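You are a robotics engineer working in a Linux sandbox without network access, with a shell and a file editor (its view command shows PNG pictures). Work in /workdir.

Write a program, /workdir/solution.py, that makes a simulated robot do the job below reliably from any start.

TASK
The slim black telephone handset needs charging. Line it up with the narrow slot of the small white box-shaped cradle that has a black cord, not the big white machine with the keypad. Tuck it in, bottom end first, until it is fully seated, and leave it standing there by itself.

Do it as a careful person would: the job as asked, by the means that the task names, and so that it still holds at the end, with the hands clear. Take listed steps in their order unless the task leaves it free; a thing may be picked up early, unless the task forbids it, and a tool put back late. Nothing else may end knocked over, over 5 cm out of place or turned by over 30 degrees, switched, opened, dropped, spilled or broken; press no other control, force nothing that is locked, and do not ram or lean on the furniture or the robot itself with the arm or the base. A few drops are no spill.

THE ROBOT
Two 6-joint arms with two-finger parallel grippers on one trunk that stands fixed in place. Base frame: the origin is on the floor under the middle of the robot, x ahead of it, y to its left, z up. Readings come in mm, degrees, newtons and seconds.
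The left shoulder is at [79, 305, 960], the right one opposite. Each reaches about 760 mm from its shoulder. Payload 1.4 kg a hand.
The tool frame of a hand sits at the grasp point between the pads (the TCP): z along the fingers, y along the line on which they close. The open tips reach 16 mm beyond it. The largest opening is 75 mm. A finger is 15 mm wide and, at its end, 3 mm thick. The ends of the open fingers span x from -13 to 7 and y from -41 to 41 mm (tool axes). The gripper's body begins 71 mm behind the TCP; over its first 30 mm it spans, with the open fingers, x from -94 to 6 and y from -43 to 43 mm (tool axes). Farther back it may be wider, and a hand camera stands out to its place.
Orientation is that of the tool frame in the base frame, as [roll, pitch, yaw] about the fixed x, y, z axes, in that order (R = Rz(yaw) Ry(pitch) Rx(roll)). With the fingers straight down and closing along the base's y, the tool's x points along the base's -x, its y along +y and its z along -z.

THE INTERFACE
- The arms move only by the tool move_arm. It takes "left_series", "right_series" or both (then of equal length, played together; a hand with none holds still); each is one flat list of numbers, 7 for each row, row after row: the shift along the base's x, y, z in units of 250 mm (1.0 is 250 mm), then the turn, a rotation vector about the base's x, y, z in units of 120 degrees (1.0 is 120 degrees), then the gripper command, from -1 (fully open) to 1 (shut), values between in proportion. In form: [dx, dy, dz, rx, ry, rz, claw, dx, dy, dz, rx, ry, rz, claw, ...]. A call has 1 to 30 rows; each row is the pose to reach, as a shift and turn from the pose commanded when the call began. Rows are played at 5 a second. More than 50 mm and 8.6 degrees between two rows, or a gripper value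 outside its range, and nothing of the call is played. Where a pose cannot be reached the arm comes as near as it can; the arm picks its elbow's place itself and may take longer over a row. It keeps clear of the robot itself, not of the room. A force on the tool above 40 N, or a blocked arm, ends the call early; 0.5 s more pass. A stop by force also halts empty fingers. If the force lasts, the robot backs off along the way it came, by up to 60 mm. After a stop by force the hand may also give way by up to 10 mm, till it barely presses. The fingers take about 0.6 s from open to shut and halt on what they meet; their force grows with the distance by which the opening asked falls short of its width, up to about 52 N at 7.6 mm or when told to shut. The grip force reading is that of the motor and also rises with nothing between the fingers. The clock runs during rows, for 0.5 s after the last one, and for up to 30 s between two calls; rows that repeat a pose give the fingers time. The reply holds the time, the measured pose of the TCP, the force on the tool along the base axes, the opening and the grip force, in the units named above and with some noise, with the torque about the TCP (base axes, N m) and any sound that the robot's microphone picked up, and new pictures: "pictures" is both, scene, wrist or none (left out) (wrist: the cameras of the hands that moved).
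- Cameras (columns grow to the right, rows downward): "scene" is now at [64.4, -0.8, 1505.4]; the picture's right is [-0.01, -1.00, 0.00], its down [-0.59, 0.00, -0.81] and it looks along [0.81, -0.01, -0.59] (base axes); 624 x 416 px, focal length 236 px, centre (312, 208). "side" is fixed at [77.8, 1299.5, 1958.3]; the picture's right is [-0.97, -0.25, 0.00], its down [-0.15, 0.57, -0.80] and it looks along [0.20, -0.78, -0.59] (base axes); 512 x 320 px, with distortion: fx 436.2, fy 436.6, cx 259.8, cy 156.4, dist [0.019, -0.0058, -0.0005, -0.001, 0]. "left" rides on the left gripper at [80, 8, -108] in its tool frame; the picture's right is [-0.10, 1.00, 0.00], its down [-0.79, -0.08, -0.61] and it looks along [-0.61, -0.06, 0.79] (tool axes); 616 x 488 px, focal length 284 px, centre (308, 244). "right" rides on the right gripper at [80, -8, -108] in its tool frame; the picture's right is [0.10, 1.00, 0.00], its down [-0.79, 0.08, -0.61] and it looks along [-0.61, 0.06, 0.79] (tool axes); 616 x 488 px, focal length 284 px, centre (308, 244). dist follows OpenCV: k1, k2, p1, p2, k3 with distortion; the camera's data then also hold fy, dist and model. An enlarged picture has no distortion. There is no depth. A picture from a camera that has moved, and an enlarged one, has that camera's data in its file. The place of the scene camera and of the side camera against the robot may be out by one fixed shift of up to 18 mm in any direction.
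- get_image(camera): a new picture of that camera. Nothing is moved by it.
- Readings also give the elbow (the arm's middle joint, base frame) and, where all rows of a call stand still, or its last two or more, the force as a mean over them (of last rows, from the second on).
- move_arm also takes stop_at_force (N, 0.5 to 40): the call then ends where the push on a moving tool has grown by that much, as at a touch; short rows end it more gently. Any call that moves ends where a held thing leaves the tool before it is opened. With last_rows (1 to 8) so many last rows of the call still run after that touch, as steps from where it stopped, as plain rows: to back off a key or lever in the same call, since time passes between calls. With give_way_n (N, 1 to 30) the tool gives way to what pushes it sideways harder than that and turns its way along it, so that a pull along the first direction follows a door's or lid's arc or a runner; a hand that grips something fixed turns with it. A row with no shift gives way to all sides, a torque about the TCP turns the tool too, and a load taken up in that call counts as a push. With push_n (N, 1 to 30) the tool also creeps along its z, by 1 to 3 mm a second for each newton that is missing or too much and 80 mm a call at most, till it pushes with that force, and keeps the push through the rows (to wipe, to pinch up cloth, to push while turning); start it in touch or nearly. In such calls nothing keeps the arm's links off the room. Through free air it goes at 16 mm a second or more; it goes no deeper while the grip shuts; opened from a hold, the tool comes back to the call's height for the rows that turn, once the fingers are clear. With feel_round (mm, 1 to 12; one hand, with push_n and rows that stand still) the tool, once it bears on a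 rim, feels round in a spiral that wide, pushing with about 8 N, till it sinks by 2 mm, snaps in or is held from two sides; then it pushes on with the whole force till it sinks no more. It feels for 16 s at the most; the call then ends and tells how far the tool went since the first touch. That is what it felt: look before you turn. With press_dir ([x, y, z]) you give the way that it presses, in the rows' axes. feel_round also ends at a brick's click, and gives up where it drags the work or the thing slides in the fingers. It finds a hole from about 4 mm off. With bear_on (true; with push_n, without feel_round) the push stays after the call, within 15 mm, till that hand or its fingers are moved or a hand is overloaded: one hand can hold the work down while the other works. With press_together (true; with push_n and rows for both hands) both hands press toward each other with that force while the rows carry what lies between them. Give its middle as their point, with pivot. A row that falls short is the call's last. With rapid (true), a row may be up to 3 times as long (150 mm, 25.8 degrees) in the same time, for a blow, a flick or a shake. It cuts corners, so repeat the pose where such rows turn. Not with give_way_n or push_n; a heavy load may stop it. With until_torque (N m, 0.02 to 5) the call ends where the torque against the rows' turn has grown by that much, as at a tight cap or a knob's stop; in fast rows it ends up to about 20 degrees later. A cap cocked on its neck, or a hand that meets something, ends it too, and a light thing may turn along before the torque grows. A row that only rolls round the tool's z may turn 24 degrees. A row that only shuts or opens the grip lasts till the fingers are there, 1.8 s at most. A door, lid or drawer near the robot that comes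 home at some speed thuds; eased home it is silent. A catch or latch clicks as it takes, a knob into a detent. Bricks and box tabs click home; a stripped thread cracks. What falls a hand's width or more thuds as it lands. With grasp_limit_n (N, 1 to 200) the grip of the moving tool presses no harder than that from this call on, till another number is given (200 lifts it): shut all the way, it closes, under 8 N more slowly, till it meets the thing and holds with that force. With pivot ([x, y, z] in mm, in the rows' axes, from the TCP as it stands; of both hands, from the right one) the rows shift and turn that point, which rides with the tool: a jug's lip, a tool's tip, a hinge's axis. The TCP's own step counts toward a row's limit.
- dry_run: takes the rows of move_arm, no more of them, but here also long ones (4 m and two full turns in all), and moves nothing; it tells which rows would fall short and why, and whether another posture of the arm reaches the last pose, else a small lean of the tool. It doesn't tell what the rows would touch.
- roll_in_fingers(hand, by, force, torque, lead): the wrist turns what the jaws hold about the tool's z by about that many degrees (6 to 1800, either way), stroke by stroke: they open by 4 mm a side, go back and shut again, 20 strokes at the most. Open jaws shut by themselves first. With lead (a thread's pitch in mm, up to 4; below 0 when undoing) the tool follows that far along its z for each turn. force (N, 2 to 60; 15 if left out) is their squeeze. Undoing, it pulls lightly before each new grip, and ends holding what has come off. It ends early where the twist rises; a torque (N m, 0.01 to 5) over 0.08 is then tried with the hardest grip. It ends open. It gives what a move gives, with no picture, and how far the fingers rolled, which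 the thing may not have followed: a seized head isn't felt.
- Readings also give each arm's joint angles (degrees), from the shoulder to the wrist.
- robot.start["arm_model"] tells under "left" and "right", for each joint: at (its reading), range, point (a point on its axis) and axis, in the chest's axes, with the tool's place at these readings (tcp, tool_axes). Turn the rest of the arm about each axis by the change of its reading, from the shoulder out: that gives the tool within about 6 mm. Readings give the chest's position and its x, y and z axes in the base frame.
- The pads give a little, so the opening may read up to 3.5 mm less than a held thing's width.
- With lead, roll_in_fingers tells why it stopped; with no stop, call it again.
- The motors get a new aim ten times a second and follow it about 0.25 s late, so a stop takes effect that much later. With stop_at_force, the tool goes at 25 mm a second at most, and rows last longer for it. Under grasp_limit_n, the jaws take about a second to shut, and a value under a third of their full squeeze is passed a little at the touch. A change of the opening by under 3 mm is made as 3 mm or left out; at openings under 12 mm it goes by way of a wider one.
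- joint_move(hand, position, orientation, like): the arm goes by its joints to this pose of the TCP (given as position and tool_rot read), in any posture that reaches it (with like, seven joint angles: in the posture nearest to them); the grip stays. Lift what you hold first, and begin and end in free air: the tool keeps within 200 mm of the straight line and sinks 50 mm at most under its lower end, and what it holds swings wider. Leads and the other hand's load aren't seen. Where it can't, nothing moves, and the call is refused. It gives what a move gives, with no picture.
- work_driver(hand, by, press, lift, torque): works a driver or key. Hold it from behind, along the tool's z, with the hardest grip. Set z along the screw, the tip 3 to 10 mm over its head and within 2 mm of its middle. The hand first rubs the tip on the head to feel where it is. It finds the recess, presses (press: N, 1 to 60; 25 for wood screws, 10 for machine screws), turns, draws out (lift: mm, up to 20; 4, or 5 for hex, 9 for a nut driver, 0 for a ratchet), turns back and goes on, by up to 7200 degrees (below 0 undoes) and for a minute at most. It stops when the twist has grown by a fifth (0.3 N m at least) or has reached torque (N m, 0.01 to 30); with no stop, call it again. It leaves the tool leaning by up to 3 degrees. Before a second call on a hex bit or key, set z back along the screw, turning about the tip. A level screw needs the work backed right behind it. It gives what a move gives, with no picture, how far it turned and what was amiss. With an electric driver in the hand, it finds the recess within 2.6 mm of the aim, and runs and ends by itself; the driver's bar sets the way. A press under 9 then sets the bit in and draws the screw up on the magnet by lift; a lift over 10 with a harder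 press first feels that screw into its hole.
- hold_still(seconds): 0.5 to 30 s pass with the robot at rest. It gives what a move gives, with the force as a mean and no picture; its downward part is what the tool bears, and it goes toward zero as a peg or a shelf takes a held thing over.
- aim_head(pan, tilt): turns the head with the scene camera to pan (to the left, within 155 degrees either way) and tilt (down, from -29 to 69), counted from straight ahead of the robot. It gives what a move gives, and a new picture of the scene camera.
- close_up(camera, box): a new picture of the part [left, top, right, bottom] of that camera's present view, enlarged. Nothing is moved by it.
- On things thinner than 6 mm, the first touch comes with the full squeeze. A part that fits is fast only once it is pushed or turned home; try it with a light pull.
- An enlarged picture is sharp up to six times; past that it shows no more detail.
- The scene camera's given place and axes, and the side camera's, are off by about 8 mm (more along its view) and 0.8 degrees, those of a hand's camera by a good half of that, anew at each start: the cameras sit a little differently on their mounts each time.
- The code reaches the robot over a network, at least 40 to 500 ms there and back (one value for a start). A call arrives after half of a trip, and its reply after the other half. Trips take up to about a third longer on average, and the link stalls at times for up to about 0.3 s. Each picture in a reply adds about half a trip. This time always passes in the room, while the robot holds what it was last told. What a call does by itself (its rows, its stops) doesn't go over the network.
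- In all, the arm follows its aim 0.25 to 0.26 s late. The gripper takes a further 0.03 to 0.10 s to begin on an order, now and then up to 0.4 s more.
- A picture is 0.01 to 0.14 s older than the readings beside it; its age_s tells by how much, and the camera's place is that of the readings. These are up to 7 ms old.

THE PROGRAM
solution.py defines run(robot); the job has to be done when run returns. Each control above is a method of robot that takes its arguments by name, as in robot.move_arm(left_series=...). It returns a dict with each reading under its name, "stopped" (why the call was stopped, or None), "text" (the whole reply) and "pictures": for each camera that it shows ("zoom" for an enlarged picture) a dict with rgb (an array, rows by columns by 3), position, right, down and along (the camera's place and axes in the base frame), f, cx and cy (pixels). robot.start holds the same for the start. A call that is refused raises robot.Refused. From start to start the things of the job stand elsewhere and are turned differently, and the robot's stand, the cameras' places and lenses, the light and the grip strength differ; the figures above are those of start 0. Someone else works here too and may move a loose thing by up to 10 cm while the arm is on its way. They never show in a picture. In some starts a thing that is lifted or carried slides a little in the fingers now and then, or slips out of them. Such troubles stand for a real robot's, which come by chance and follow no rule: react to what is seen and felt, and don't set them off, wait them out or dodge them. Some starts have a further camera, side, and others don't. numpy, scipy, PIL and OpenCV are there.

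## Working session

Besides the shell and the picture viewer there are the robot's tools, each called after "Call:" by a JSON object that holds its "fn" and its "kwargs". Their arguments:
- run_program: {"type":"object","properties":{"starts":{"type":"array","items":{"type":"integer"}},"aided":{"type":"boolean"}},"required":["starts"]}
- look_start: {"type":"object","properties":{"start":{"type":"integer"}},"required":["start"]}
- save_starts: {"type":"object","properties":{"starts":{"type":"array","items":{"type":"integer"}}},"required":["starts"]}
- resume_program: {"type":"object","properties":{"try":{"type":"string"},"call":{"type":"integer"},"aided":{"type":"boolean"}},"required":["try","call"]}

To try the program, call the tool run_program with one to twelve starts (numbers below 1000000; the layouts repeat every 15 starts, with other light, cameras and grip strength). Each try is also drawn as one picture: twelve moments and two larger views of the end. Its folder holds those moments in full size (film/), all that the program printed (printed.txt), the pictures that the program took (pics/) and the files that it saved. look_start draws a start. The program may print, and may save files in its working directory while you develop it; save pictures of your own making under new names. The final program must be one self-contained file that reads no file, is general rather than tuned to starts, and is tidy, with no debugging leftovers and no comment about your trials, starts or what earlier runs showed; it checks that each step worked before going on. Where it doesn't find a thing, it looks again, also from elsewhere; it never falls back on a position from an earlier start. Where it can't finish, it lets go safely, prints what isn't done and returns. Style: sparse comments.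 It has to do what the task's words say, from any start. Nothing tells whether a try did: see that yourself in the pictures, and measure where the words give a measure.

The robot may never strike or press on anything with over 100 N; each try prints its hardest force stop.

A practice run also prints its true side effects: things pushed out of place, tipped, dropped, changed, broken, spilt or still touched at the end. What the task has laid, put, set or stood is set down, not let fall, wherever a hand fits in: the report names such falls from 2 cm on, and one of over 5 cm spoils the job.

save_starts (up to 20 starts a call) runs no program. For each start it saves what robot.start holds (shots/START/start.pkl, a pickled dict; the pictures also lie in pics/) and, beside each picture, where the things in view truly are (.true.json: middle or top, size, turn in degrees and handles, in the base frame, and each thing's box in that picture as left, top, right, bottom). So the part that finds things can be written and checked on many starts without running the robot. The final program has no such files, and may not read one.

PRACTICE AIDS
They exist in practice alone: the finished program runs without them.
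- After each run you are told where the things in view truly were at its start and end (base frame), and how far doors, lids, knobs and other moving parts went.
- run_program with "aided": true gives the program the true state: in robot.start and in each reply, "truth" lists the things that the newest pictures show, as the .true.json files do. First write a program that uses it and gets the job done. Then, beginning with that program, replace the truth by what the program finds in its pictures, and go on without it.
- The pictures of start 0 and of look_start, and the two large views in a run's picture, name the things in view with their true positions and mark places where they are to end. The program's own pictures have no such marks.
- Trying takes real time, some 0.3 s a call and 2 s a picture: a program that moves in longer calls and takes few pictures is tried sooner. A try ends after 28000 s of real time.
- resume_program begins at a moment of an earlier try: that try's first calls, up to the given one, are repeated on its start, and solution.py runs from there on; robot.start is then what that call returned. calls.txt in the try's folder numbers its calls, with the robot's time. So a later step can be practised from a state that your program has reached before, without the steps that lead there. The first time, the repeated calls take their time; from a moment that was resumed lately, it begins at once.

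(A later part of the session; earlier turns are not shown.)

```bash
cd /workdir && cat solution.py | sed -n 1,560p
```

```text
"""Stand the black telephone handset in its small white charging cradle."""
import contextlib
import itertools

import cv2
import numpy as np
from numpy.linalg import inv, norm
from scipy import ndimage
from scipy.spatial.transform import Rotation

UP = np.array([0.0, 0.0, 1.0])
OPEN, SHUT = -1.0, 1.0
COUNTER = 915.0                            # height of the counter top
CLEAR = COUNTER + 235                      # a hand this high passes over all that stands there
RIM, FLOOR = 40.0, 12.0                    # of the slot, over the cradle's base
LIFT = 100.0                               # of the carried handset: clears the rim even after an unseen slide
SQUEEZE = 18                               # newtons
LENS = np.array([80.0, 0.0, -108.0])       # a hand's camera, in the tool frame
PLAY = np.array([0.2, 0.65, 0.5, 0.65, 0.35, 0.3])   # degrees that friction holds each joint back
SURE = 0.75                                # share of an outline that must be seen to trust it
CELL = 60                                  # side of the squares that are searched one by one
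ROUNDS = 10


def unit(v):
    v = np.asarray(v, float)
    return v / np.maximum(np.linalg.norm(v, axis=-1, keepdims=True), 1e-9)


def turn(rotvec):
    return Rotation.from_rotvec(rotvec, degrees=True).as_matrix()


def rotvec(R):
    return Rotation.from_matrix(R).as_rotvec(degrees=True)


def pose(R, p):
    """4x4 poses from rotations and positions, broadcast over leading axes."""
    R, p = np.asarray(R, float), np.asarray(p, float)
    T = np.zeros(np.broadcast_shapes(R.shape[:-2], p.shape[:-1]) + (4, 4))
    T[..., :3, :3], T[..., :3, 3], T[..., 3, 3] = R, p, 1
    return T


def shifted(T, d):
    return pose(T[..., :3, :3], T[..., :3, 3] + d)


def apply(T, points):
    return points @ np.swapaxes(T[..., :3, :3], -1, -2) + T[..., None, :3, 3]


def at(T, point):
    return T[..., :3, :3] @ point + T[..., :3, 3]


def yawed(angle):
    return pose(turn(np.multiply.outer(angle, UP)), np.zeros(3))


def nudged(T, change, pivot):
    """T shifted by the first three values of change and turned about the pivot by the last three."""
    R = turn(change[..., 3:])
    return pose(R, pivot - R @ pivot + change[..., :3]) @ T


def tilt(T):
    return np.degrees(np.arccos(np.clip(T[..., 2, 2], -1, 1)))


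def offsets(A, B):
    """Shifts and rotation vectors that lead from the poses A to the poses B."""
    return B[..., :3, 3] - A[..., :3, 3], rotvec(B[..., :3, :3] @ np.swapaxes(A[..., :3, :3], -1, -2))


def between(A, B, s):
    shift, twist = offsets(A, B)
    return pose(turn(np.outer(s, twist)) @ A[:3, :3], A[:3, 3] + np.outer(s, shift))


def pointing(azimuth, dip):
    """Tool rotation with level jaws and the fingers dipping below the horizon."""
    a, d = np.radians(azimuth), np.radians(dip)
    z = np.array([np.cos(a) * np.cos(d), np.sin(a) * np.cos(d), -np.sin(d)])
    y = np.array([-np.sin(a), np.cos(a), 0])
    return np.c_[np.cross(y, z), y, z]


def heading(v):
    return np.degrees(np.arctan2(v[1], v[0]))


def gap(points, a, b):
    """Distance of points from the segments a-b."""
    ab = b - a
    s = np.clip(((points - a) * ab).sum(-1) / np.maximum((ab * ab).sum(-1), 1e-9), 0, 1)
    return np.linalg.norm(points - a - s[..., None] * ab, axis=-1)


def backed(tools, distance):
    return shifted(tools, -distance * unit(np.cross(tools[..., :3, 1], UP)))


def before(tools, distance):
    """Poses on the way in, which slants down a little more steeply than the fingers."""
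    return tools @ pose(np.eye(3), -distance * unit((0.45, 0, 1)))


def aloft(tool):
    return shifted(tool, max(CLEAR - min(tool[2, 3], at(tool, LENS)[2]), 0) * UP)


def level(T, point=np.zeros(3)):
    """T stood upright about one of its points."""
    R = yawed(heading(T[:3, 0]))[:3, :3]
    return pose(R, at(T, point) - R @ point)


def alike(T, other):
    """T or T turned half round its own axis, whichever is nearer to the other."""
    return T if T[:3, 0] @ other[:3, 0] > 0 else T @ yawed(180)


class Kinematics:
    def __init__(self, start, side):
        model = start["arm_model"][side]
        axes, origin = np.array(start["chest axes"]), np.array(start["chest position"])
        self.used = [i for i, a in enumerate(model["axis"]) if np.linalg.norm(a) > 0.5]
        self.zero = np.array(model["at"])[self.used]
        self.low, self.high = np.array(model["range"])[self.used].T + [(3, 3, 20, 3, 5, 3), (-3, -3, -5, -3, -5, -3)]
        self.points = np.array(model["point"])[self.used] @ axes + origin
        self.axes = unit(np.array(model["axis"])[self.used] @ axes)
        self.tool = pose(turn(rotvec((np.array(model["tool_axes"]) @ axes).T)),
                         np.array(model["tcp"]) @ axes + origin)

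    def forward(self, q):
        """Tool poses, joint points and joint axes for rows of joint angles."""
        T = np.tile(np.eye(4), (len(q), 1, 1))
        points, axes = [], []
        for i, (p, a) in enumerate(zip(self.points, self.axes)):
            points.append(T[:, :3, :3] @ p + T[:, :3, 3])
            axes.append(T[:, :3, :3] @ a)
            R = turn((q[:, i] - self.zero[i])[:, None] * a)
            T = T @ pose(R, p - R @ p)
        return T @ self.tool, np.stack(points, 1), np.stack(axes, 1)

    def solve(self, goals, seed=None):
        """Joint angles, and the degrees left to the nearest limit (below 0: out of reach)."""
        shape, goals = goals.shape[:-2], goals.reshape(-1, 4, 4)
        q = np.tile([0.0, 30, 90, 0, 90, 0], (len(goals), 1))
        q[:, 0] = self.axes[0, 2] * np.degrees(np.arctan2(*(goals[:, :2, 3] - self.points[0, :2]).T[::-1]))
        if seed is not None:
            q[:] = np.clip(seed, self.low, self.high)
        miss, busy = np.zeros(len(goals)), np.arange(len(goals))
        for _ in range(30):
            T, points, axes = self.forward(q[busy])
            twist = np.radians(rotvec(goals[busy, :3, :3] @ T[:, :3, :3].transpose(0, 2, 1)))
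            error = np.c_[goals[busy, :3, 3] - T[:, :3, 3], 200 * twist]
            miss[busy] = np.linalg.norm(error, axis=1)
            J = np.concatenate([np.cross(axes, T[:, None, :3, 3] - points), 200 * axes], 2)
            push = (J @ error[..., None])[..., 0]
            J[(q[busy] <= self.low) & (push < 0) | (q[busy] >= self.high) & (push > 0)] = 0
            damping = np.multiply.outer(50 + 250 * miss[busy], np.eye(6))
            step = np.degrees(np.linalg.solve(J @ J.transpose(0, 2, 1) + damping, J @ error[..., None]))[..., 0]
            step *= np.minimum(1, 25 / np.maximum(np.abs(step).max(1, keepdims=True), 1e-9))
            q[busy] = np.clip(q[busy] + step, self.low, self.high)
            busy = busy[miss[busy] > 0.2]
            if not len(busy):
                break
        room = np.minimum(q - self.low, self.high - q).min(1)
        return q.reshape(shape + (6,)), np.where(miss < 2, room, -miss).reshape(shape)


def smooth(image, sigma):
    return cv2.GaussianBlur(image, (0, 0), sigma)


def black(rgb):
    return np.clip((75 - rgb.max(-1)) / 35, 0, 1)


def white(rgb):
    low, high = rgb.min(-1), rgb.max(-1)
    return np.clip((low - 35) / 25, 0, 1) * np.clip((low / (high + 1) - 0.35) / 0.15, 0, 1)


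class View:
    """A picture with its camera, and its edges at any scale."""

    def __init__(self, picture):
        axes = np.array([picture[k] for k in ("right", "down", "along")], float).T
        self.T = pose(turn(rotvec(axes)), picture["position"])
        self.f, self.centre = picture["f"], np.array([picture["cx"], picture["cy"]])
        self.rgb = np.asarray(picture["rgb"], np.float32)
        self.size = np.array(self.rgb.shape[1::-1])
        self.fields = {}

    @property
    def eye(self):
        return self.T[:3, 3]

    def project(self, points):
        d = (points - self.eye) @ self.T[:3, :3]
        return self.centre + self.f * d[..., :2] / np.maximum(d[..., 2:], 1.0)

    def scale(self, point):
        return self.f / max((point - self.eye) @ self.T[:3, 2], 50.0)

    def inside(self, uv):
        return ((uv > 2) & (uv < self.size - 2)).all(-1)

    def sample(self, image, uv):
        flat = np.asarray(uv, np.float32).reshape(-1, 2) - 0.5
        grid = np.pad(flat, ((0, -len(flat) % 512), (0, 0))).reshape(-1, 512, 2)
        values = cv2.remap(image, grid, None, cv2.INTER_LINEAR)
        return values.reshape((-1,) + image.shape[2:])[:len(flat)].reshape(uv.shape[:-1] + image.shape[2:])

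    def edges(self, blur):
        """Signed brightness steps and the doubled direction of colour edges, faint and strong alike."""
        blur = 2 ** (round(3 * np.log2(max(blur, 0.8))) / 3)
        if blur not in self.fields:
            tone = np.log(smooth(self.rgb, 0.6) + 10)
            step = np.dstack(np.gradient(smooth(tone.mean(2), blur))[::-1]) * blur
            step /= smooth(np.linalg.norm(step, axis=2), 2 * blur)[..., None] + 0.02
            fine = max(0.4 * blur, 0.5)
            gy, gx = np.gradient(smooth(tone, fine) * fine, axis=(0, 1))
            line = np.dstack([(gx * gx - gy * gy).mean(2), (2 * gx * gy).mean(2)])
            power = (gx * gx + gy * gy).mean(2) + 0.012 ** 2
            line /= np.sqrt(power * smooth(power, 3 * fine))[..., None]
            self.fields[blur] = np.dstack([step, smooth(line, 0.7 * blur)]).astype(np.float32)
        return self.fields[blur]

    def agreement(self, uv, normals, shade, blur):
        """How well the picture's edges at uv run across the normals."""
        nx, ny = np.moveaxis(unit(normals @ self.T[:3, :2]).astype(np.float32), -1, 0)
        gx, gy, c, s = np.moveaxis(self.sample(self.edges(blur), uv), -1, 0)
        step = -shade * (gx * nx + gy * ny) - np.abs(shade * (gx * ny - gy * nx))
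        match = 0.35 * np.maximum(step, -0.2) + c * (nx * nx - ny * ny) + s * (2 * nx * ny)
        return np.where(shade > 0, np.minimum(match, step), match)

    def uncovered(self, blockers):
        mask = np.ones(self.rgb.shape[:2], np.float32)
        for shape, T, margin in blockers:
            for corners in apply(T, shape.corners(margin)):
                if ((corners - self.eye) @ self.T[:3, 2]).min() > 5:
                    cv2.fillConvexPoly(mask, cv2.convexHull(self.project(corners).astype(np.int32)), 0)
        return mask


class Shape:
    """Rounded boxes, each with centre, size, radius and shade (-1: darker than its surround)."""

    def __init__(self, *boxes, colour=None):
        self.boxes = [(np.array(c, float), np.array(s) / 2 - r, r, shade) for c, s, r, shade in boxes]
        self.colour = colour
        corners = self.corners().reshape(-1, 3)
        self.middle = (corners.min(0) + corners.max(0)) / 2
        self.radius = np.linalg.norm(corners - self.middle, axis=1).max()
        self.coarse = np.ptp(corners, axis=0).min() / 10

    def corners(self, margin=0.0):
        signs = np.array(list(itertools.product((-1, 1), repeat=3)))
        return np.array([centre + signs * (half + radius + margin) for centre, half, radius, _ in self.boxes])

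    def outline(self, T, eye, spacing):
        """Silhouette points for each of the poses T, with outward normals, lengths as seen and shades."""
        local_eye = ((eye - T[:, :3, 3])[:, None] @ T[:, :3, :3])[:, 0]
        parts = []
        for (centre, half, radius, shade), k, side in itertools.product(self.boxes, range(3), (1, -1)):
            if not half[k]:
                continue
            across, count = [(k + 1) % 3, (k + 2) % 3], int(np.ceil(2 * half[k] / spacing))
            corner = 0
            for _ in range(3):
                v = (local_eye - centre)[:, across] - corner
                length = np.maximum(np.linalg.norm(v, axis=1, keepdims=True), radius + 1)
                n = unit(radius * v + side * np.sqrt(length ** 2 - radius ** 2) * v[:, ::-1] * [-1, 1])
                corner = np.sign(n) * half[across]
            part = np.zeros((len(T), count, 8), np.float32)
            part[..., across], part[..., np.add(across, 3)] = (corner + radius * n)[:, None], n[:, None]
            part[..., k] = ((np.arange(count) + 0.5) / count * 2 - 1) * half[k]
            part[..., :3] += centre
            sight = unit(local_eye - centre)
            weight = np.sqrt(50 * (1 - sight[:, k] ** 2) * (2 * half[k] + radius)) / count
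            if not half.all():
                flat = np.argmin(half)
                weight *= np.clip(6 * sight[:, flat] * np.sign(centre[flat]) - 0.5, 0, 1)
            part[..., 6], part[..., 7] = weight[:, None], shade
            parts.append(part)
        parts = np.concatenate(parts, 1)
        normals = parts[..., 3:6] @ T[:, :3, :3].transpose(0, 2, 1)
        return apply(T, parts[..., :3]), normals, parts[..., 6], parts[..., 7]

    def hides(self, T, eye, points, margin):
        """Which of the points lie behind this thing."""
        R = T[:3, :3]
        origin, rays = (eye - T[:3, 3]) @ R, (points - eye) @ R + 1e-9
        hidden = np.zeros(points.shape[:-1], bool)
        for centre, half, radius, _ in self.boxes:
            reach = half + radius + margin
            a, b = (centre - reach - origin) / rays, (centre + reach - origin) / rays
            near, far = np.minimum(a, b).max(-1), np.maximum(a, b).min(-1)
            hidden |= (near < far) & (near < 1) & (far > 0) & (reach.min() > 0)
        return hidden

    def seen(self, view, T, blockers, spacing):
        points = self.outline(T[None], view.eye, spacing)[0][0]
        visible = view.inside(view.project(points))
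        for other, place, margin in [(self, T, -0.3 * self.boxes[0][2] - 0.5), *blockers]:
            visible &= ~other.hides(place, view.eye, points, margin)
        return visible

    def match(self, view, T, blur, spacing):
        """Agreement and weight of each outline point for the poses T; blur and spacing in mm."""
        points, normals, weight, shade = self.outline(T, view.eye, spacing)
        scale = view.scale(at(T[0], self.middle))
        return view.agreement(view.project(points), normals, shade, blur * scale), weight

    def support(self, view, T, blockers=()):
        """The share of the outline that lies on edges of the picture; low if little of it is in sight."""
        match, weight = self.match(view, T[None], 0.8, 3)
        weight = weight[0] * self.seen(view, T, blockers, 3)
        found = np.clip(ndimage.uniform_filter1d(match[0], 3) / 0.5, 0, 1)
        return float(found @ weight / max(weight.sum(), 150))

    def colours(self, view, T, blockers, inset):
        """The colours that far inside the outline, and the share of the outline that each stands for."""
        points, normals, weight, _ = self.outline(T[None], view.eye, 3)
        weight = weight[0] * self.seen(view, T, blockers, 3)
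        return view.sample(view.rgb, view.project(points - inset * normals)[0]), weight / (weight.sum() + 1)

    def tint(self, view, T, blockers=()):
        """The share of the thing that has the right colour."""
        rgb, share = self.colours(view, T, blockers, 3)
        return float(self.colour(rgb) @ share)

    def merit(self, view, T, blockers):
        """Ranks rival poses; the contrast tells a silhouette from the edge of a highlight."""
        (inner, share), (outer, _) = (self.colours(view, T, blockers, inset) for inset in (0.8, -0.8))
        contrast = np.minimum(abs(np.log((outer + 10) / (inner + 10))).max(1), 1) @ share
        return self.support(view, T, blockers) + 0.3 * self.tint(view, T, blockers) + 1.5 * contrast

    def trust(self, view, T, blockers=()):
        return self.support(view, T, blockers) * min(self.tint(view, T, blockers) / 0.35, 1)

    def scan(self, view, stances, cells, blockers):
        """The best of the stances within each cell of the counter, as (score, pose)."""
        steps = np.arange(-CELL / 2, CELL / 2 + 1, 5)
        spots = np.array(list(itertools.product(steps, steps, [0])))
        layers = np.dstack([view.uncovered(blockers), self.colour(view.rgb)])
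        for cell in cells:
            T = shifted(stances, cell)
            middle = at(T[0], self.middle)
            if not view.inside(view.project(middle)):
                continue
            points, normals, weight, shade = self.outline(T, view.eye, 10)
            shift = (view.project(middle + spots) - view.project(middle))[:, None, None]
            match = view.agreement(view.project(points) + shift, normals, shade, self.coarse * view.scale(middle))
            free, colour = np.moveaxis(view.sample(layers, view.project(points - 5 * normals) + shift), -1, 0)
            weight = weight * free
            length = np.maximum(weight.sum(-1), 150)
            tint = np.minimum((colour * weight).sum(-1) / length / 0.65, 1)
            score = (np.minimum(match, 1) * weight).sum(-1) / np.sqrt(length) * tint ** 2
            i, k = np.unravel_index(np.argmax(score), score.shape)
            yield score[i, k], shifted(T[k], spots[i])

    def fit(self, views, starts, spread, blurs, blockers=(), pivot=None, first=1000):
        """The pose near one of the starts whose outline lies best on the edges of all views.

        spread: about how far it may shift along and across the line of sight (mm), lean and turn (degrees).
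        """
        rng, results = np.random.default_rng(0), []
        depth, shift, lean, yaw = spread
        for start in starts:
            centre = at(start, self.middle if pivot is None else pivot)
            sight = np.r_[unit(centre - views[0].eye), 0, 0, 0]
            scale = np.diag([shift] * 3 + [lean, lean, yaw]) + (depth - shift) * np.outer(sight, sight)
            best, cloud = np.zeros(6), rng.normal(size=(first, 6))
            for blur in blurs:
                spacing = float(np.clip(4 * blur, 3.5, 8))
                masks = [self.seen(v, nudged(start, best @ scale, centre), blockers, spacing) for v in views]
                for _ in range(5):
                    cloud = np.clip(np.r_[best[None], cloud], -3, 3)
                    T = nudged(start, cloud @ scale, centre)
                    score = -2.0 * (cloud ** 2).sum(1)
                    for view, mask in zip(views, masks):
                        match, weight = self.match(view, T, blur, spacing)
                        usual = np.percentile((match * weight) @ mask / (weight @ mask + 1), 95)
                        score += ((match - 0.8 * usual) * weight) @ mask
                    elite = cloud[np.argsort(-score)[:24]]
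                    best = elite[0]
                    cloud = best + rng.normal(size=(180, 24)) @ (elite - best) * 0.235
            results.append(nudged(start, elite[:8].mean(0) @ scale, centre))
        return max(results, key=lambda T: sum(self.merit(view, T, blockers) for view in views))


# Handset: body, aerial and display. Cradle: floor and four walls.
HANDSET = Shape(((0, 0, 80), (48.5, 26.5, 157), 6.5, -1), ((15, 4.5, 170), (7, 7, 20), 2.5, -1),
                ((0, -13.2, 118), (37.5, 0, 36.5), 0, 1), colour=black)
CRADLE = Shape(((0, 0, 5.5), (80, 68, 11), 4, 0),
               *[((s * 34.5, 0, 25.5), (11, 68, 29), 4, 0) for s in (1, -1)],
               *[((0, s * 26.5, 25.5), (58, 15, 29), 4, 0) for s in (1, -1)], colour=white)
CRADLE_HULL = Shape(((0, 0, 20), (80, 68, 40), 4, 0), ((0, 0, 39), (60, 40, 0), 0, 0), colour=white)
PALM = Shape(((-44, 0, -79), (100, 86, 44), 0, 0), ((-44, 0, -140), (64, 64, 80), 0, 0))
HAND = Shape(((-8, 0, -4), (34, 50, 40), 0, 0), ((-30, 0, -46), (78, 60, 50), 0, 0),
             ((-44, 0, -86), (100, 90, 36), 0, 0), ((-44, 0, -140), (70, 70, 80), 0, 0),
             ((45, 0, -112), (100, 34, 30), 0, 0))
STANDING, CRADLE_TURNS = yawed(np.arange(0, 360, 20)), yawed(np.arange(0, 180, 15))
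SPINE = np.outer(range(-10, 161, 34), UP)
CRADLE_TOP = np.mgrid[-40:41:3, -34:35:3, RIM:RIM + 1].reshape(3, -1).T


class Setback(Exception):
    """A step didn't work; the job starts over from a fresh look."""


class Arm:
    def __init__(self, job, side):
        self.job, self.side, self.claw = job, side, OPEN
        self.sign = 1 if side == "left" else -1
        self.kinematics = Kinematics(job.state, side)
        self.rest = pose(pointing(0, 40), (340, 380 * self.sign, 1200))
        self.parked = self.raised = False
        self.play, self.way = PLAY, np.zeros(6)

    def reading(self, name):
        return self.job.state[f"{self.side}_{name}"]

    @property
    def pose(self):
        R = Rotation.from_euler("xyz", self.reading("tool_rot"), degrees=True).as_matrix()
        return pose(R, self.reading("position"))

    @property
    def joints(self):
        return np.array(self.reading("joint angles"))[self.kinematics.used]

    @property
    def holding(self):
        return self.claw == SHUT and self.reading("grip_width") > 15

    @property
    def low(self):
        return (aloft(self.pose) - self.pose)[2, 3] > 15

    def room(self, goals):
        return self.kinematics.solve(goals)[1]

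    def skeleton(self, tools):
        """Balls (x, y, z, radius) along the arm and hand for each of the tool poses."""
        joints = self.kinematics.forward(self.kinematics.solve(tools)[0])[1]
        hand = apply(tools, np.array([(-44, 0, -86), (0, 0, 0), (0, 0, -108), LENS]))
        chain = np.dstack([np.concatenate([joints[:, 1:5], hand], 1),
                           np.tile([45, 45, 40, 40, 55, 35, 20, 20], (len(tools), 1))])
        return np.concatenate([chain[:, :-1] + s * np.diff(chain, axis=1) for s in (0.25, 0.5, 0.75, 1)], 1)

    def path(self, goal):
        """Joint angles along the line to the goal, as near to it as the joints allow."""
        origin = self.kinematics.forward(self.joints[None])[0]
        line = origin @ inv(self.pose) @ between(self.pose, goal, np.linspace(0, 1, 9)[1:])
        return np.r_[self.joints[None], self.kinematics.solve(line, self.joints)[0]]

    def move(self, goal, speed=100, wait=0, split=True):
        """Ease to the goal, with a lead for the friction of each joint that turns back."""
        path, held = self.path(goal), self.holding
        way = np.where(np.ptp(path, axis=0) > 0.4 * self.play, np.sign(path[-1] - path[-2]), self.way)
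        tools = self.kinematics.forward(path)[0]
        shift, twist = offsets(tools[:-1], tools[1:])
        steps = np.max([norm(shift, axis=1), 6 * norm(twist, axis=1), 3 * abs(np.diff(path, axis=0)).max(1)], axis=0)
        length = np.r_[0, np.cumsum(steps + 1e-3)]
        if length[-1] > 750 and split:
            self.move(tools[4], speed, split=False)
            return self.move(goal, speed, wait, split=False)
        count = int(np.clip(np.ceil(5 * length[-1] / speed), 3, 30 - wait))
        progress = np.r_[0.5 - 0.5 * np.cos(np.pi * np.arange(1, count + 1) / count), np.ones(wait)]
        angles = np.array([np.interp(progress * length[-1], length, joint) for joint in path.T]).T
        lead = np.outer(progress, self.play * (way - self.way))
        shift, twist = offsets(tools[0], self.kinematics.forward(angles + lead)[0])
        reply = self.send(np.c_[shift / 250, twist / 120, np.full(len(shift), self.claw)])
        short = np.clip(path[-1] - self.joints, -1, 1)
        self.play, self.way = np.clip(self.play + 0.08 * short * (way - self.way), 0.6 * PLAY, 2.2 * PLAY), way
        self.parked = False
        if held and (not self.holding or "left the tool" in str(reply["stopped"])):
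            self.set_claw(OPEN)
            raise Setback("the handset slipped out of the fingers")
        if reply["stopped"]:
            raise Setback(f"the {self.side} arm stopped: {reply['stopped']}")

    def send(self, rows, **options):
        reply = self.job.robot.move_arm(**{f"{self.side}_series": np.ravel(rows).tolist()}, **options)
        self.job.state.update(reply)
        return reply

    def settle(self, goal, tolerance, speed=60, tries=3):
        for _ in range(tries):
            self.move(goal, speed)
            if norm(goal[:3, 3] - self.pose[:3, 3]) < tolerance:
                break

    def lower(self, goal):
        """Sink toward the goal in short steps, till it is reached or something bears the hand."""
        pressed = 0.0
        while pressed < 9 and self.pose[2, 3] > goal[2, 3] + 2:
            height = self.pose[2, 3] - goal[2, 3]
            self.move(shifted(goal, (height - 6) * UP), 30)
            sunk = height - self.pose[2, 3] + goal[2, 3]
            pressed = pressed + 6 - sunk if sunk < 3 else 0.0

    def set_claw(self, claw):
        self.claw = claw
        self.send([[0.0] * 6 + [claw]] * 7, grasp_limit_n=SQUEEZE)

    def rise(self):
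        """Get above everything on the counter."""
        if not self.raised:
            if self.pose[2, 3] < 990:
                self.move(shifted(self.pose, (1000 - self.pose[2, 3]) * UP))
            x, y, _ = self.pose[:3, 3]
            self.move(pose(self.rest[:3, :3], (max(x, 330), y, self.rest[2, 3])), 150)
            self.raised = True
        elif self.low:
            self.move(aloft(self.pose))

    def travel(self, goal):
        self.rise()
        self.move(aloft(goal), 150)
        self.move(goal, wait=2)

    def park(self):
        if not self.parked:
            self.rise()
            self.move(self.rest, 150)
            self.parked = True


class Camera:
    def __init__(self, robot, name):
        self.robot, self.name = robot, name
        self.view = None

    def look(self):
        self.view = View(self.robot.get_image(camera=self.name)["pictures"][self.name])
        return self.view

    def zoom(self, centre, radius):
        """An enlarged view of a ball about the centre."""
        size = self.view.size
        uv = self.view.project(centre + radius * np.r_[np.eye(3), -np.eye(3)] @ self.view.T[:3, :3].T)
        low, high = np.clip(uv.min(0), 0, size), np.clip(uv.max(0), 0, size)
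        span = size * np.clip(((high - low) / size).max(), 1 / 6, 0.98)
        corner = np.clip((low + high - span) / 2, 0, size - span)
        box = [int(v) for v in np.r_[corner, corner + span]]
        return View(self.robot.close_up(camera=self.name, box=box)["pictures"]["zoom"])

    def locate(self, shape, views, stances, cells, blockers, enough=SURE):
        """Scan the views for the thing, and return the likely pose that a close look confirms best."""
        hull, mistakable = (CRADLE_HULL, (0, 90)) if shape is CRADLE else (shape, (0,))
        depth, lean = (8, 0.6) if self.name == "scene" else (25, 3)
        found = [(score, T, view) for view in views for score, T in hull.scan(view, stances, cells, blockers)]
```

```bash
cd /workdir && cat solution.py | sed -n 560,1073p
```

```text
        found = [(score, T, view) for view in views for score, T in hull.scan(view, stances, cells, blockers)]
        likely = []
        for (_, T, view), angle in itertools.product(sorted(found, key=lambda item: -item[0])[:6], mistakable):
            T = hull.fit([view], [T @ yawed(angle)], (depth, 5, lean, 6), (hull.coarse, 2, 1.1), blockers, first=600)
            likely.append((shape.support(view, T, blockers) * min(shape.tint(view, T, blockers), 0.6), T))
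        tried = []
        for _, T in sorted(likely, key=lambda item: -item[0]):
            if all(norm(T[:3, 3] - other[:3, 3]) > 15 for _, other in tried):
                view = self.zoom(at(T, shape.middle), shape.radius + 25)
                starts = [T, T @ yawed(180)] * 2 if shape is HANDSET else [T, T]
                T = shape.fit([view], starts, (0.6 * depth, 5, lean, 7), (2, 1, 0.6), blockers)
                tried.append((shape.trust(view, T, blockers), T))
                if tried[-1][0] > 0.9 or len(tried) == 3:
                    break
        support, T = max(tried, key=lambda item: item[0], default=(0, None))
        return T if support > enough else None

    def grounded(self, T, height):
        """The handset's pose moved along the line of sight till it rests at the given height."""
        sight = T[:3, 3] - self.view.eye
        return shifted(T, sight * (height - T[2, 3]) / sight[2])


def turned_like(T, angles):
    return pose(T[:3, :3], np.zeros(3)) @ yawed(np.array(angles))


def cells_about(point, reach, heights=(-30, 0, 30)):
    steps = np.arange(-reach, reach + 1, CELL)
    return np.r_[point[:2], COUNTER] + np.array(list(itertools.product(steps, steps, heights)))


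class Station:
    """A pose of the free hand, and where its camera last saw the cradle from there."""

    def __init__(self, tool):
        self.tool, self.cradle = tool, None


def relief(a, b, level, blockers):
    """Points on the counter and on what stands there, from the parallax between two views."""
    along = unit((b.eye - a.eye) * (1, 1, 0))
    v, u = np.mgrid[-380:380:2.0, -580:580:2.0]
    grid = (600, 130, level) + u[..., None] * along + v[..., None] * np.cross(UP, along)
    layers = [view.sample(np.dstack([16 * np.sqrt(smooth(view.rgb, 0.6)), view.uncovered(blockers)]),
                          view.project(grid)) for view in (a, b)]
    inside = ndimage.minimum_filter(a.inside(a.project(grid)) & b.inside(b.project(grid)), 9)
    seen = inside & (np.minimum(layers[0][..., 3], layers[1][..., 3]) > 0.99)
    first, second = (layer[..., :3].astype(np.uint8) for layer in layers)
    greys = [np.where(seen, image[..., 1], 110) for image in (first, second)]
    flow = cv2.DISOpticalFlow_create(cv2.DISOPTICAL_FLOW_PRESET_MEDIUM).calc(*greys, None)
    rows, columns = 8 * np.argwhere(seen[::8, ::8]).T
    marks = np.c_[columns, rows].astype(np.float32)
    warp = cv2.findHomography(marks + flow[rows, columns], marks, cv2.RANSAC, 0.4)[0]
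    if warp is None:
        raise Setback("the counter can't be made out")
    matcher = cv2.StereoSGBM_create(-16, 32, 5, P1=600, P2=3000, disp12MaxDiff=1, uniquenessRatio=8,
                                    speckleWindowSize=150, speckleRange=1, mode=cv2.STEREO_SGBM_MODE_HH)
    second = cv2.warpPerspective(second, warp, seen.shape[::-1])
    second[~seen] = first[~seen]
    parallax = ndimage.median_filter(matcher.compute(first, second) / 8 * seen, 7)
    share = parallax / (norm(b.eye - a.eye) + parallax)
    # A glossy thing may show no parallax, but its hue gives it away.
    hue = unit(smooth(first, 2))
    foreign = seen & (share > -0.02) & (norm(hue - np.median(hue[seen], axis=0), axis=2) > 0.12)
    points = grid + np.where(foreign, np.maximum(share, 0.06), share)[..., None] * (a.eye - grid)
    return points[seen & ndimage.minimum_filter(inside, 15)] + (COUNTER - level) * UP


class Space:
    """The free space over the counter, in cubes of 10 mm."""

    def __init__(self, points):
        self.corner = np.array([150, -550, COUNTER - 15])
        count = np.histogramdd((points - self.corner) / 10, [range(81), range(126), range(36)])[0]
        solid = count[..., ::-1].cumsum(2)[..., ::-1] >= 6
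        solid[..., :4] = solid[..., 4:5]
        self.distance = 10 * ndimage.distance_transform_edt(~solid)
        bare = ndimage.uniform_filter(1.0 * (count[..., :3].sum(2) > 10), 5) > 0.6
        self.room = np.minimum(10 * ndimage.distance_transform_edt(bare), self.distance[..., 0])

    def clearance(self, balls):
        """How far the balls (x, y, z, radius) keep from all that stands on the counter."""
        cubes = np.moveaxis((balls[..., :3] - self.corner) / 10 - 0.5, -1, 0)
        return (ndimage.map_coordinates(self.distance, cubes, order=1, mode="nearest") - balls[..., 3]).min(-1)

    def places(self, handset):
        """Poses of the standing handset, on its present spot and wherever the counter has room for it."""
        spots = self.corner + 10 * np.insert(3 * np.argwhere(self.room[::3, ::3] > 50), 2, 1, axis=1) + 5
        return shifted(yawed(np.arange(0, 360, 15))[:, None], np.r_[spots, handset[None, :3, 3]]).reshape(-1, 4, 4)


def side_grip(side, dip, headroom):
    """The lowest hold on the standing handset that keeps the camera off the counter and its own top off the palm."""
    R = pointing(side, dip)
    return pose(R, np.clip(max(headroom - (R @ LENS)[2], 160 - 22 / max(-R[2, 2], 0.1)), 90, 135) * UP)


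GRIPS = np.array([side_grip(*choice) for choice in itertools.product((0, 90, 180, 270), range(-6, 31, 6), (38, 65))])
BY_EDGES = abs(GRIPS[:, 0, 1])
# Cost of each grip: a hold by the faces and near the middle is the most secure.
HANDLING = 15 + 10 * BY_EDGES + 0.4 * (GRIPS[:, 2, 3] - 90) + 5 * GRIPS[:, 2, 2]
SKEWS = np.array([0, -10, 10])             # degrees by which the shutting jaws may turn the handset


class Planner:
    """Chooses arm and grip, and a place to put the handset first if no one grip serves well from here to the cradle."""

    def __init__(self, arms, space):
        self.arms, self.space = arms, space

    def tightness(self, places):
        """A cost for each arm, place and grip that grows as the degrees or millimetres to spare run out."""
        tools = (places[:, None] @ GRIPS).reshape(-1, 4, 4)
        _, distinct, index = np.unique(tools.round(2), axis=0, return_index=True, return_inverse=True)
        tools = tools[distinct]
        probes = [tools, backed(tools, -20), backed(tools, 25), shifted(tools, (LIFT + 10) * UP)]
        spare = np.full((2, len(tools)), 30.0)
        for row, arm in zip(spare, self.arms):
            for probe in probes:
                row[row > 0] = np.minimum(row[row > 0], 1.5 * arm.room(probe[row > 0]))
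            for back in (0, 30, 60, 100, 140):
                balls = arm.skeleton(before(tools[row > 0], back))
                row[row > 0] = np.minimum(row[row > 0], self.space.clearance(balls))
        return np.where(spare > 0, (30 - spare) ** 2 / 18, np.inf)[:, index].reshape(2, len(places), len(GRIPS))

    def plan(self, handset, cradle):
        """The arm's index, the grip, its skew, where the handset goes next, and whether that is the cradle."""
        places = shifted(cradle, FLOOR * UP) @ yawed(np.array([0, 180]))
        skewed = self.tightness(handset @ yawed(SKEWS)) + HANDLING + np.outer(abs(SKEWS), 0.6 + 0.6 * BY_EDGES)
        # Lining up with the slot takes more leeway, and a truer hold, than setting down does.
        take, there = skewed.min(1, keepdims=True), 2 * self.tightness(places) + 10 * BY_EDGES
        if (take + there).min() > 35:
            halfway = self.space.places(handset)
            places, there = np.r_[places, halfway], np.concatenate([there, self.tightness(halfway)], 1)
        direct, (shift, twist) = np.arange(len(places)) < 2, offsets(handset, places)
        remaining = np.where(direct, 0, np.inf)
        for _ in range(2):
            onward = HANDLING + (there + remaining[:, None]).min(1, keepdims=True)
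            remaining = np.minimum(remaining, (there + onward).min((0, 2)))
        cost = take + there + (remaining + ~direct * (0.02 * norm(shift, axis=1) + 0.02 * norm(twist, axis=1)))[:, None]
        if np.isinf(cost.min()):
            raise Setback("no arm can take the handset to the cradle")
        arm, place, grip = np.unravel_index(np.argmin(cost), cost.shape)
        return arm, GRIPS[grip], SKEWS[skewed[arm, :, grip].argmin()], places[place], direct[place]


class Job:
    def __init__(self, robot):
        self.robot, self.state = robot, dict(robot.start)
        self.arms = [Arm(self, side) for side in ("left", "right")]
        self.cameras = {name: Camera(robot, name) for name in ("scene", "left", "right")}
        self.head = self.cameras["scene"]
        self.handset = self.cradle = self.space = None
        self.hand = self.helper = self.grip = None
        self.stations, self.skew, self.regrips, self.engaged = [], 0, 0, False

    def park(self):
        for arm in self.arms:
            arm.park()

    def aim_head(self, pan):
        self.head.view = View(self.robot.aim_head(pan=pan, tilt=44)["pictures"]["scene"])

    def lookouts(self):
        """Cameras aimed at the counter: first that of the head, then those of the hands."""
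        for pan in (-3, -20):
            self.aim_head(pan)
            yield self.head
        for arm in self.arms[::-1]:
            arm.travel(pose(pointing(-15 * arm.sign, 70), (400, 190 * arm.sign, 1190)))
            self.cameras[arm.side].look()
            yield self.cameras[arm.side]
            arm.park()

    def search(self, camera):
        """The handset and the cradle as this camera sees them, each None if it isn't found."""
        views = [camera.zoom(np.array([590, y, 980.0]), 215) for y in (-130, 190)]
        cells = cells_about((600, 30), 420, [-8])
        cells = cells[abs(cells[:, 0] - 600) <= 240]
        hands = [(PALM, arm.pose, 2) if arm.side == camera.name else (HAND, arm.pose, 15) for arm in self.arms]
        enough = SURE if camera is self.head else 0.85
        handset = camera.locate(HANDSET, views, STANDING, cells, hands, enough)
        blockers = hands + ([] if handset is None else [(HANDSET, handset, 2)])
        cradle = camera.locate(CRADLE, views, CRADLE_TURNS, cells, blockers)
        if handset is None and cradle is not None:
            handset = camera.locate(HANDSET, views, STANDING, cells, blockers + [(CRADLE_HULL, cradle, 0)], enough)
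        return handset, cradle

    def survey(self):
        """Find the handset, the cradle and the free space on the counter."""
        self.park()
        known = None
        for camera in self.lookouts():
            handset, cradle = self.search(camera)
            if cradle is not None and known is None:
                known = level(cradle)
            if cradle is not None and handset is not None:
                break
        else:
            raise Setback(f"the {'cradle' if known is None else 'handset'} isn't in sight")
        handset = camera.grounded(handset, cradle[2, 3])
        if camera is not self.head:
            handset = alike(known, cradle) @ inv(cradle) @ handset
        handset = level(handset)
        self.park()
        views = []
        for pan in (-3, 38):
            self.aim_head(pan)
            views.append(self.head.zoom(np.array([560, 90, 960.0]), 330))
        points = relief(*views, known[2, 3], [(HANDSET, handset, 15)])
        self.handset, self.cradle = (shifted(T, (COUNTER - known[2, 3]) * UP) for T in (handset, known))
        self.space = Space(np.r_[points, apply(self.cradle, CRADLE_TOP)])

    def plan(self):
        """Choose an arm and a grip; return the place to put the handset first, or None for the cradle."""
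        arm, self.grip, self.skew, place, direct = Planner(self.arms, self.space).plan(self.handset, self.cradle)
        self.hand, self.helper = self.arms[arm], self.arms[1 - arm]
        if direct:
            self.cradle = alike(self.cradle, place)
        return None if direct else place

    def grasp_pose(self, back=0.0):
        return before(self.handset @ yawed(self.skew) @ self.grip, back)

    def refit(self, enough):
        """Tell by the hand's own camera where the hand will meet the handset."""
        view, palm = self.cameras[self.hand.side].look(), [(PALM, self.hand.pose, 2)]
        aim = at(self.handset, self.grip_point)
        shifts = np.r_[np.outer((-40, -20, 0, 20), unit(aim - view.eye)), np.outer((-15, 25), UP)]
        starts = [T @ yawed(angle) for T in shifted(self.handset, shifts) for angle in (0, 180)]
        T = HANDSET.fit([view], starts, (12, 12, 3, 5), (3, 1.5, 0.8), palm, self.grip_point, 3000)
        if HANDSET.trust(view, T, palm) < enough:
            raise Setback("the handset isn't where it was")
        shift = at(T, self.grip_point) - aim
        # The foot runs into its own reflection, so only the top tells the height.
        if PALM.hides(self.hand.pose, view.eye, at(self.handset, 180 * UP), 2):
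            shift[2] = 0
        self.handset = shifted(self.handset, shift)

    def pick_up(self):
        hand = self.hand
        hand.travel(self.grasp_pose(140))
        self.engaged = True
        self.refit(SURE)
        for back in (80, 45, 15, 0, 0):
            hand.settle(self.grasp_pose(back), 4)
            self.refit(0.6)
            miss = (inv(hand.pose) @ self.grasp_pose())[:3, 3]
            if (abs(miss) < (8, 4, 8)).all():
                break
        hand.set_claw(SHUT)
        width = 28 if abs(self.grip[1, 1]) > 0.5 else 50
        if abs(hand.reading("grip_width") - width - 1) > 7:
            hand.set_claw(OPEN)
            raise Setback("the fingers didn't get a proper hold")
        self.handset = level(self.held(), self.grip_point)
        self.cradle[2, 3] = self.handset[2, 3]
        limit = min(self.grip_point[2] + 20 + 10 * self.regrips, 145)
        for heights in ((30, 40), (LIFT,)):
            self.lift(*heights)
            if self.grip_point[2] > limit:
                self.regrips += 1
                raise Setback("the handset slid down in the fingers")

    def lift(self, *heights):
        """Raise the handset's foot to each height in turn, righting it as the arm sags under the weight."""
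        upright = level(self.held(), self.grip_point)
        for height in heights:
            self.hand.move(shifted(upright, (height - (upright - self.cradle)[2, 3]) * UP) @ self.grip, 50)
        self.check_hold()

    def check_hold(self):
        """Where the room shows between the fingers, the handset has slid down: shift the hold to suit."""
        view, tool = self.cameras[self.hand.side].look(), self.hand.pose
        near_side = -unit(self.grip[:3, 2] * (1, 1, 0)) * (22, 11, 0)
        line = apply(self.held(), near_side + np.outer(np.arange(156, 80, -1), UP))
        strip = view.sample(view.rgb, view.project(line + np.outer((-7, 7), tool[:3, 1])[:, None]))
        hidden = PALM.hides(tool, view.eye, line, 2)
        slide = np.argmax(~hidden & (black(strip).min(0) > 0.1))
        if slide > max(hidden.sum() + 2, 8):
            self.grip = shifted(self.grip, slide * UP)

    @property
    def grip_point(self):
        return self.grip[:3, 3]

    def held(self):
        return self.hand.pose @ inv(self.grip)

    def over_slot(self, height):
        """The tool's pose with the handset upright and its foot that high over the cradle's base."""
        return shifted(self.cradle, height * UP) @ self.grip

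    def choose_stations(self):
        """Two poses from which the free hand's camera sees the slot, clear of the working arm."""
        arm, target = self.helper, at(self.cradle, RIM * UP)
        options = np.array(list(itertools.product(range(90, 166, 5), (21, 25, 30), (420, 490, 560),
                                                  (-32, -16, 0, 16, 32))), float)
        side, rise, distance, swing = options.T
        sights = np.array([pointing(arm.sign * a, -b)[:, 2] for a, b in zip(side, rise)])
        R = np.array([pointing(a, b) for a, b in zip(arm.sign * side + 180 + swing, rise + 15)])
        tools = pose(R, target + distance[:, None] * sights - R @ LENS)
        room = arm.room(tools)
        top = self.over_slot(LIFT)
        working = self.hand.skeleton(np.array([top, self.over_slot(FLOOR), backed(top, 70)])).reshape(-1, 4)[:, :3]
        usable = (room > 2) & (tools[:, 2, 3] > CLEAR)
        for i in np.flatnonzero(usable):
            usable[i] = (gap(working, target, at(tools[i], LENS)).min() > 45
                         and norm(arm.skeleton(tools[i, None])[0, :, None, :3] - working, axis=-1).min() > 200)
        if not usable.any():
            raise Setback("the free hand can't get a view of the cradle")
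        edge_on = np.maximum(abs(sights @ self.cradle[:3, 0]) / norm(sights[:, :2], axis=1) - 0.92, 0)
        ease = 0.4 * np.minimum(room, 20) - 0.02 * distance - 0.1 * abs(swing) - 200 * edge_on
        ease[~usable] = -np.inf
        first = np.argmax(ease - 0.8 * side)
        apart = abs(side - side[first])
        second = np.argmax(ease + np.minimum(apart, 45))
        self.stations = [Station(tools[first]), Station(tools[second])]

    def go_to_station(self):
        self.helper.rise()
        self.helper.move(self.stations[0].tool, 130, wait=2)
        self.cameras[self.helper.side].look()

    def handset_now(self):
        return self.held() if self.hand.holding else self.handset

    def find_cradle(self):
        camera = self.cameras[self.helper.side]
        views, cells = [camera.zoom(at(self.cradle, RIM * UP), 210)], cells_about(self.cradle[:3, 3], 120)
        for stances in (turned_like(self.cradle, (-7, 0, 7)), CRADLE_TURNS):
            T = camera.locate(CRADLE, views, stances, cells, [(HAND, self.hand.pose, 0)])
            if T is not None:
                self.stations[0].cradle = alike(T, self.cradle)
                return
        raise Setback("the cradle isn't where it was")

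    def cradle_view(self):
        """A close view from the present station, with its camera placed in the cradle's own frame."""
        camera, station = self.cameras[self.helper.side], self.stations[0]
        for search in (station.cradle is None, True):
            if search:
                self.find_cradle()
            T = station.cradle
            frame = T @ inv(self.cradle)
            blockers = [(HAND, frame @ self.hand.pose, 5), (HANDSET, frame @ self.handset_now(), 4)]
            view = camera.zoom(at(T, 102 * UP), 122)
            T = CRADLE.fit([view], [T, T], (6, 3, 1.5, 2), (1.6, 0.8, 0.5), blockers, first=500)
            if CRADLE.support(view, T, blockers) > (SURE if search else 0.88):
                station.cradle, view.T = T, inv(T) @ view.T
                return view
        raise Setback("the cradle can't be made out")

    def fit_handset(self, views, guess, spread, blurs):
        """The handset's pose near the guess, in the cradle's frame, and how well each view bears it out."""
        blockers = [(CRADLE_HULL if guess[2, 3] < RIM - 5 else CRADLE, np.eye(4), 0),
                    (HAND, guess @ inv(self.handset_now()) @ self.hand.pose, 3)]
        T = HANDSET.fit(views, [guess, guess @ yawed(180)], spread, blurs, blockers, first=3000)
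        return alike(T, guess), [HANDSET.support(view, T, blockers) for view in views]

    def measure(self):
        """The handset's pose in the cradle's frame, from two sides."""
        views = [self.cradle_view()]
        self.stations.reverse()
        self.go_to_station()
        views.append(self.cradle_view())
        guess, close = inv(self.cradle) @ self.handset_now(), ((5, 5, 3, 2.5), (3, 1.5, 0.7))
        T, support = self.fit_handset(views, guess, *close)
        for cradle in (self.cradle, *(station.cradle for station in self.stations)):
            if min(support) > 0.85:
                break
            start = pose(guess[:3, :3], at(inv(cradle), self.handset_now()[:3, 3]))
            rough, _ = self.fit_handset(views, start, (18, 18, 2, 1.5), (5, 2.5, 1.5))
            T, support = max((T, support), self.fit_handset(views, rough, *close), key=lambda item: sum(item[1]))
        if np.mean(support) < 0.7:
            raise Setback("the handset can't be made out over the cradle")
        return T

    def track(self):
        """Measure, and correct the hold and the cradle's place so that they agree with it."""
        T = self.measure()
        tool = self.hand.pose
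        self.cradle[:3, 3] += tool[:3, 3] - at(self.cradle @ T, self.grip_point)
        self.grip = inv(self.cradle @ T) @ tool
        return T

    def convey(self, place):
        """Bring the handset over the place, passing over whatever stands in the way."""
        if (self.held() - self.cradle)[2, 3] < LIFT - 20:
            self.lift(LIFT)
        goal = shifted(place, LIFT * UP) @ self.grip
        way = shifted(between(self.hand.pose, goal, np.linspace(0, 1, 9)), (COUNTER - self.cradle[2, 3]) * UP)
        for height in (0, 50, 100, 150):
            tools = shifted(way, height * UP)
            handset = np.insert(apply(tools @ inv(self.grip), SPINE), 3, 25, axis=2)
            clear = self.space.clearance(np.concatenate([self.hand.skeleton(tools), handset], 1))
            if clear.min() >= min(10, clear[0], clear[-1]):
                break
        if height:
            self.hand.move(shifted(self.hand.pose, height * UP))
            self.hand.move(shifted(goal, height * UP), 80)
        self.hand.settle(goal, 8, 80, tries=2)
        self.check_hold()

    def carry(self):
        """Bring the handset over the cradle, following the cradle if it has been moved."""
        for _ in range(3):
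            self.helper.park()
            self.convey(self.cradle)
            self.choose_stations()
            self.go_to_station()
            self.find_cradle()
            seen = self.stations[0].cradle
            shift, twist = offsets(self.cradle, seen)
            if norm(shift[:2]) < 50 and abs(twist[2]) < 10:
                self.track()
                return
            self.cradle = shifted(level(seen), -shift[2] * UP)
        raise Setback("the handset didn't get over the cradle")

    def line_up(self):
        for leeway in (1, 1, 1, 1.2, 1.4, 1.6):
            self.hand.settle(self.over_slot(RIM + 22), 3, 40, tries=2)
            T = self.track()
            turned = rotvec(T[:3, :3])
            if max(norm(T[:2, 3]) / 5, norm(turned[:2]) / 2.5, abs(turned[2]) / 4) < leeway:
                return
        raise Setback("the handset can't be lined up with the slot")

    def seat(self):
        for _ in range(5):
            self.line_up()
            self.hand.lower(self.over_slot(FLOOR - 12))
            if (self.held() - self.cradle)[2, 3] < FLOOR + 7:
                return
            T = self.track()
            if T[2, 3] < FLOOR + 9 and tilt(T) < 3.5:
                return
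            self.hand.move(shifted(self.hand.pose, (RIM + 30 - T[2, 3]) * UP), 40)
        raise Setback("the handset doesn't go into the slot")

    def set_down(self, place):
        place = shifted(place, (self.cradle - place)[2, 3] * UP)
        if norm((self.held() - place)[:2, 3]) > 20 or (self.held()[:3, 0] @ place[:3, 0]) < 0.98:
            self.convey(place)
        self.hand.settle(shifted(place, 35 * UP) @ self.grip, 5, 40, tries=2)
        self.hand.lower(shifted(place, -70 * UP) @ self.grip)
        self.release()

    def release(self):
        self.handset = self.held()
        self.hand.set_claw(OPEN)
        self.withdraw()

    def withdraw(self):
        self.hand.move(before(self.hand.pose, 70), 50)
        self.hand.move(shifted(before(self.hand.pose, 40), 40 * UP))
        self.engaged = False

    def seated(self):
        T = self.measure()
        return abs(T[2, 3] - FLOOR) < 5 and norm(T[:2, 3]) < 10 and tilt(T) < 6

    def already_seated(self):
        if norm((self.handset - self.cradle)[:2, 3]) > 35:
            return False
        self.handset = shifted(self.cradle, FLOOR * UP)
        self.choose_stations()
        self.go_to_station()
        seated = self.seated()
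        self.helper.park()
        return seated

    def attempt(self):
        """One round from a fresh look; true if the handset stands seated at its end."""
        self.survey()
        halfway = self.plan()
        if halfway is None and self.already_seated():
            return True
        self.pick_up()
        if halfway is not None:
            self.set_down(halfway)
            return False
        self.carry()
        self.seat()
        self.release()
        return self.seated()

    def let_go(self):
        """Put the handset back where it was taken from, if it is still held, and get the hand clear."""
        if self.engaged and self.hand.holding:
            self.helper.park()
            self.set_down(self.handset)
        elif self.engaged:
            self.release()


def run(robot):
    job, done = Job(robot), False
    for _ in range(ROUNDS):
        try:
            job.let_go()
            done = done or job.attempt()
            if done:
                job.park()
                break
        except (Setback, robot.Refused) as setback:
            print(f"Setback: {setback}.")
    else:
        with contextlib.suppress(Setback, robot.Refused):
            job.let_go()
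            job.park()
    print("The handset stands in its cradle." if done else "Not done: the handset isn't seated in its cradle.")
```

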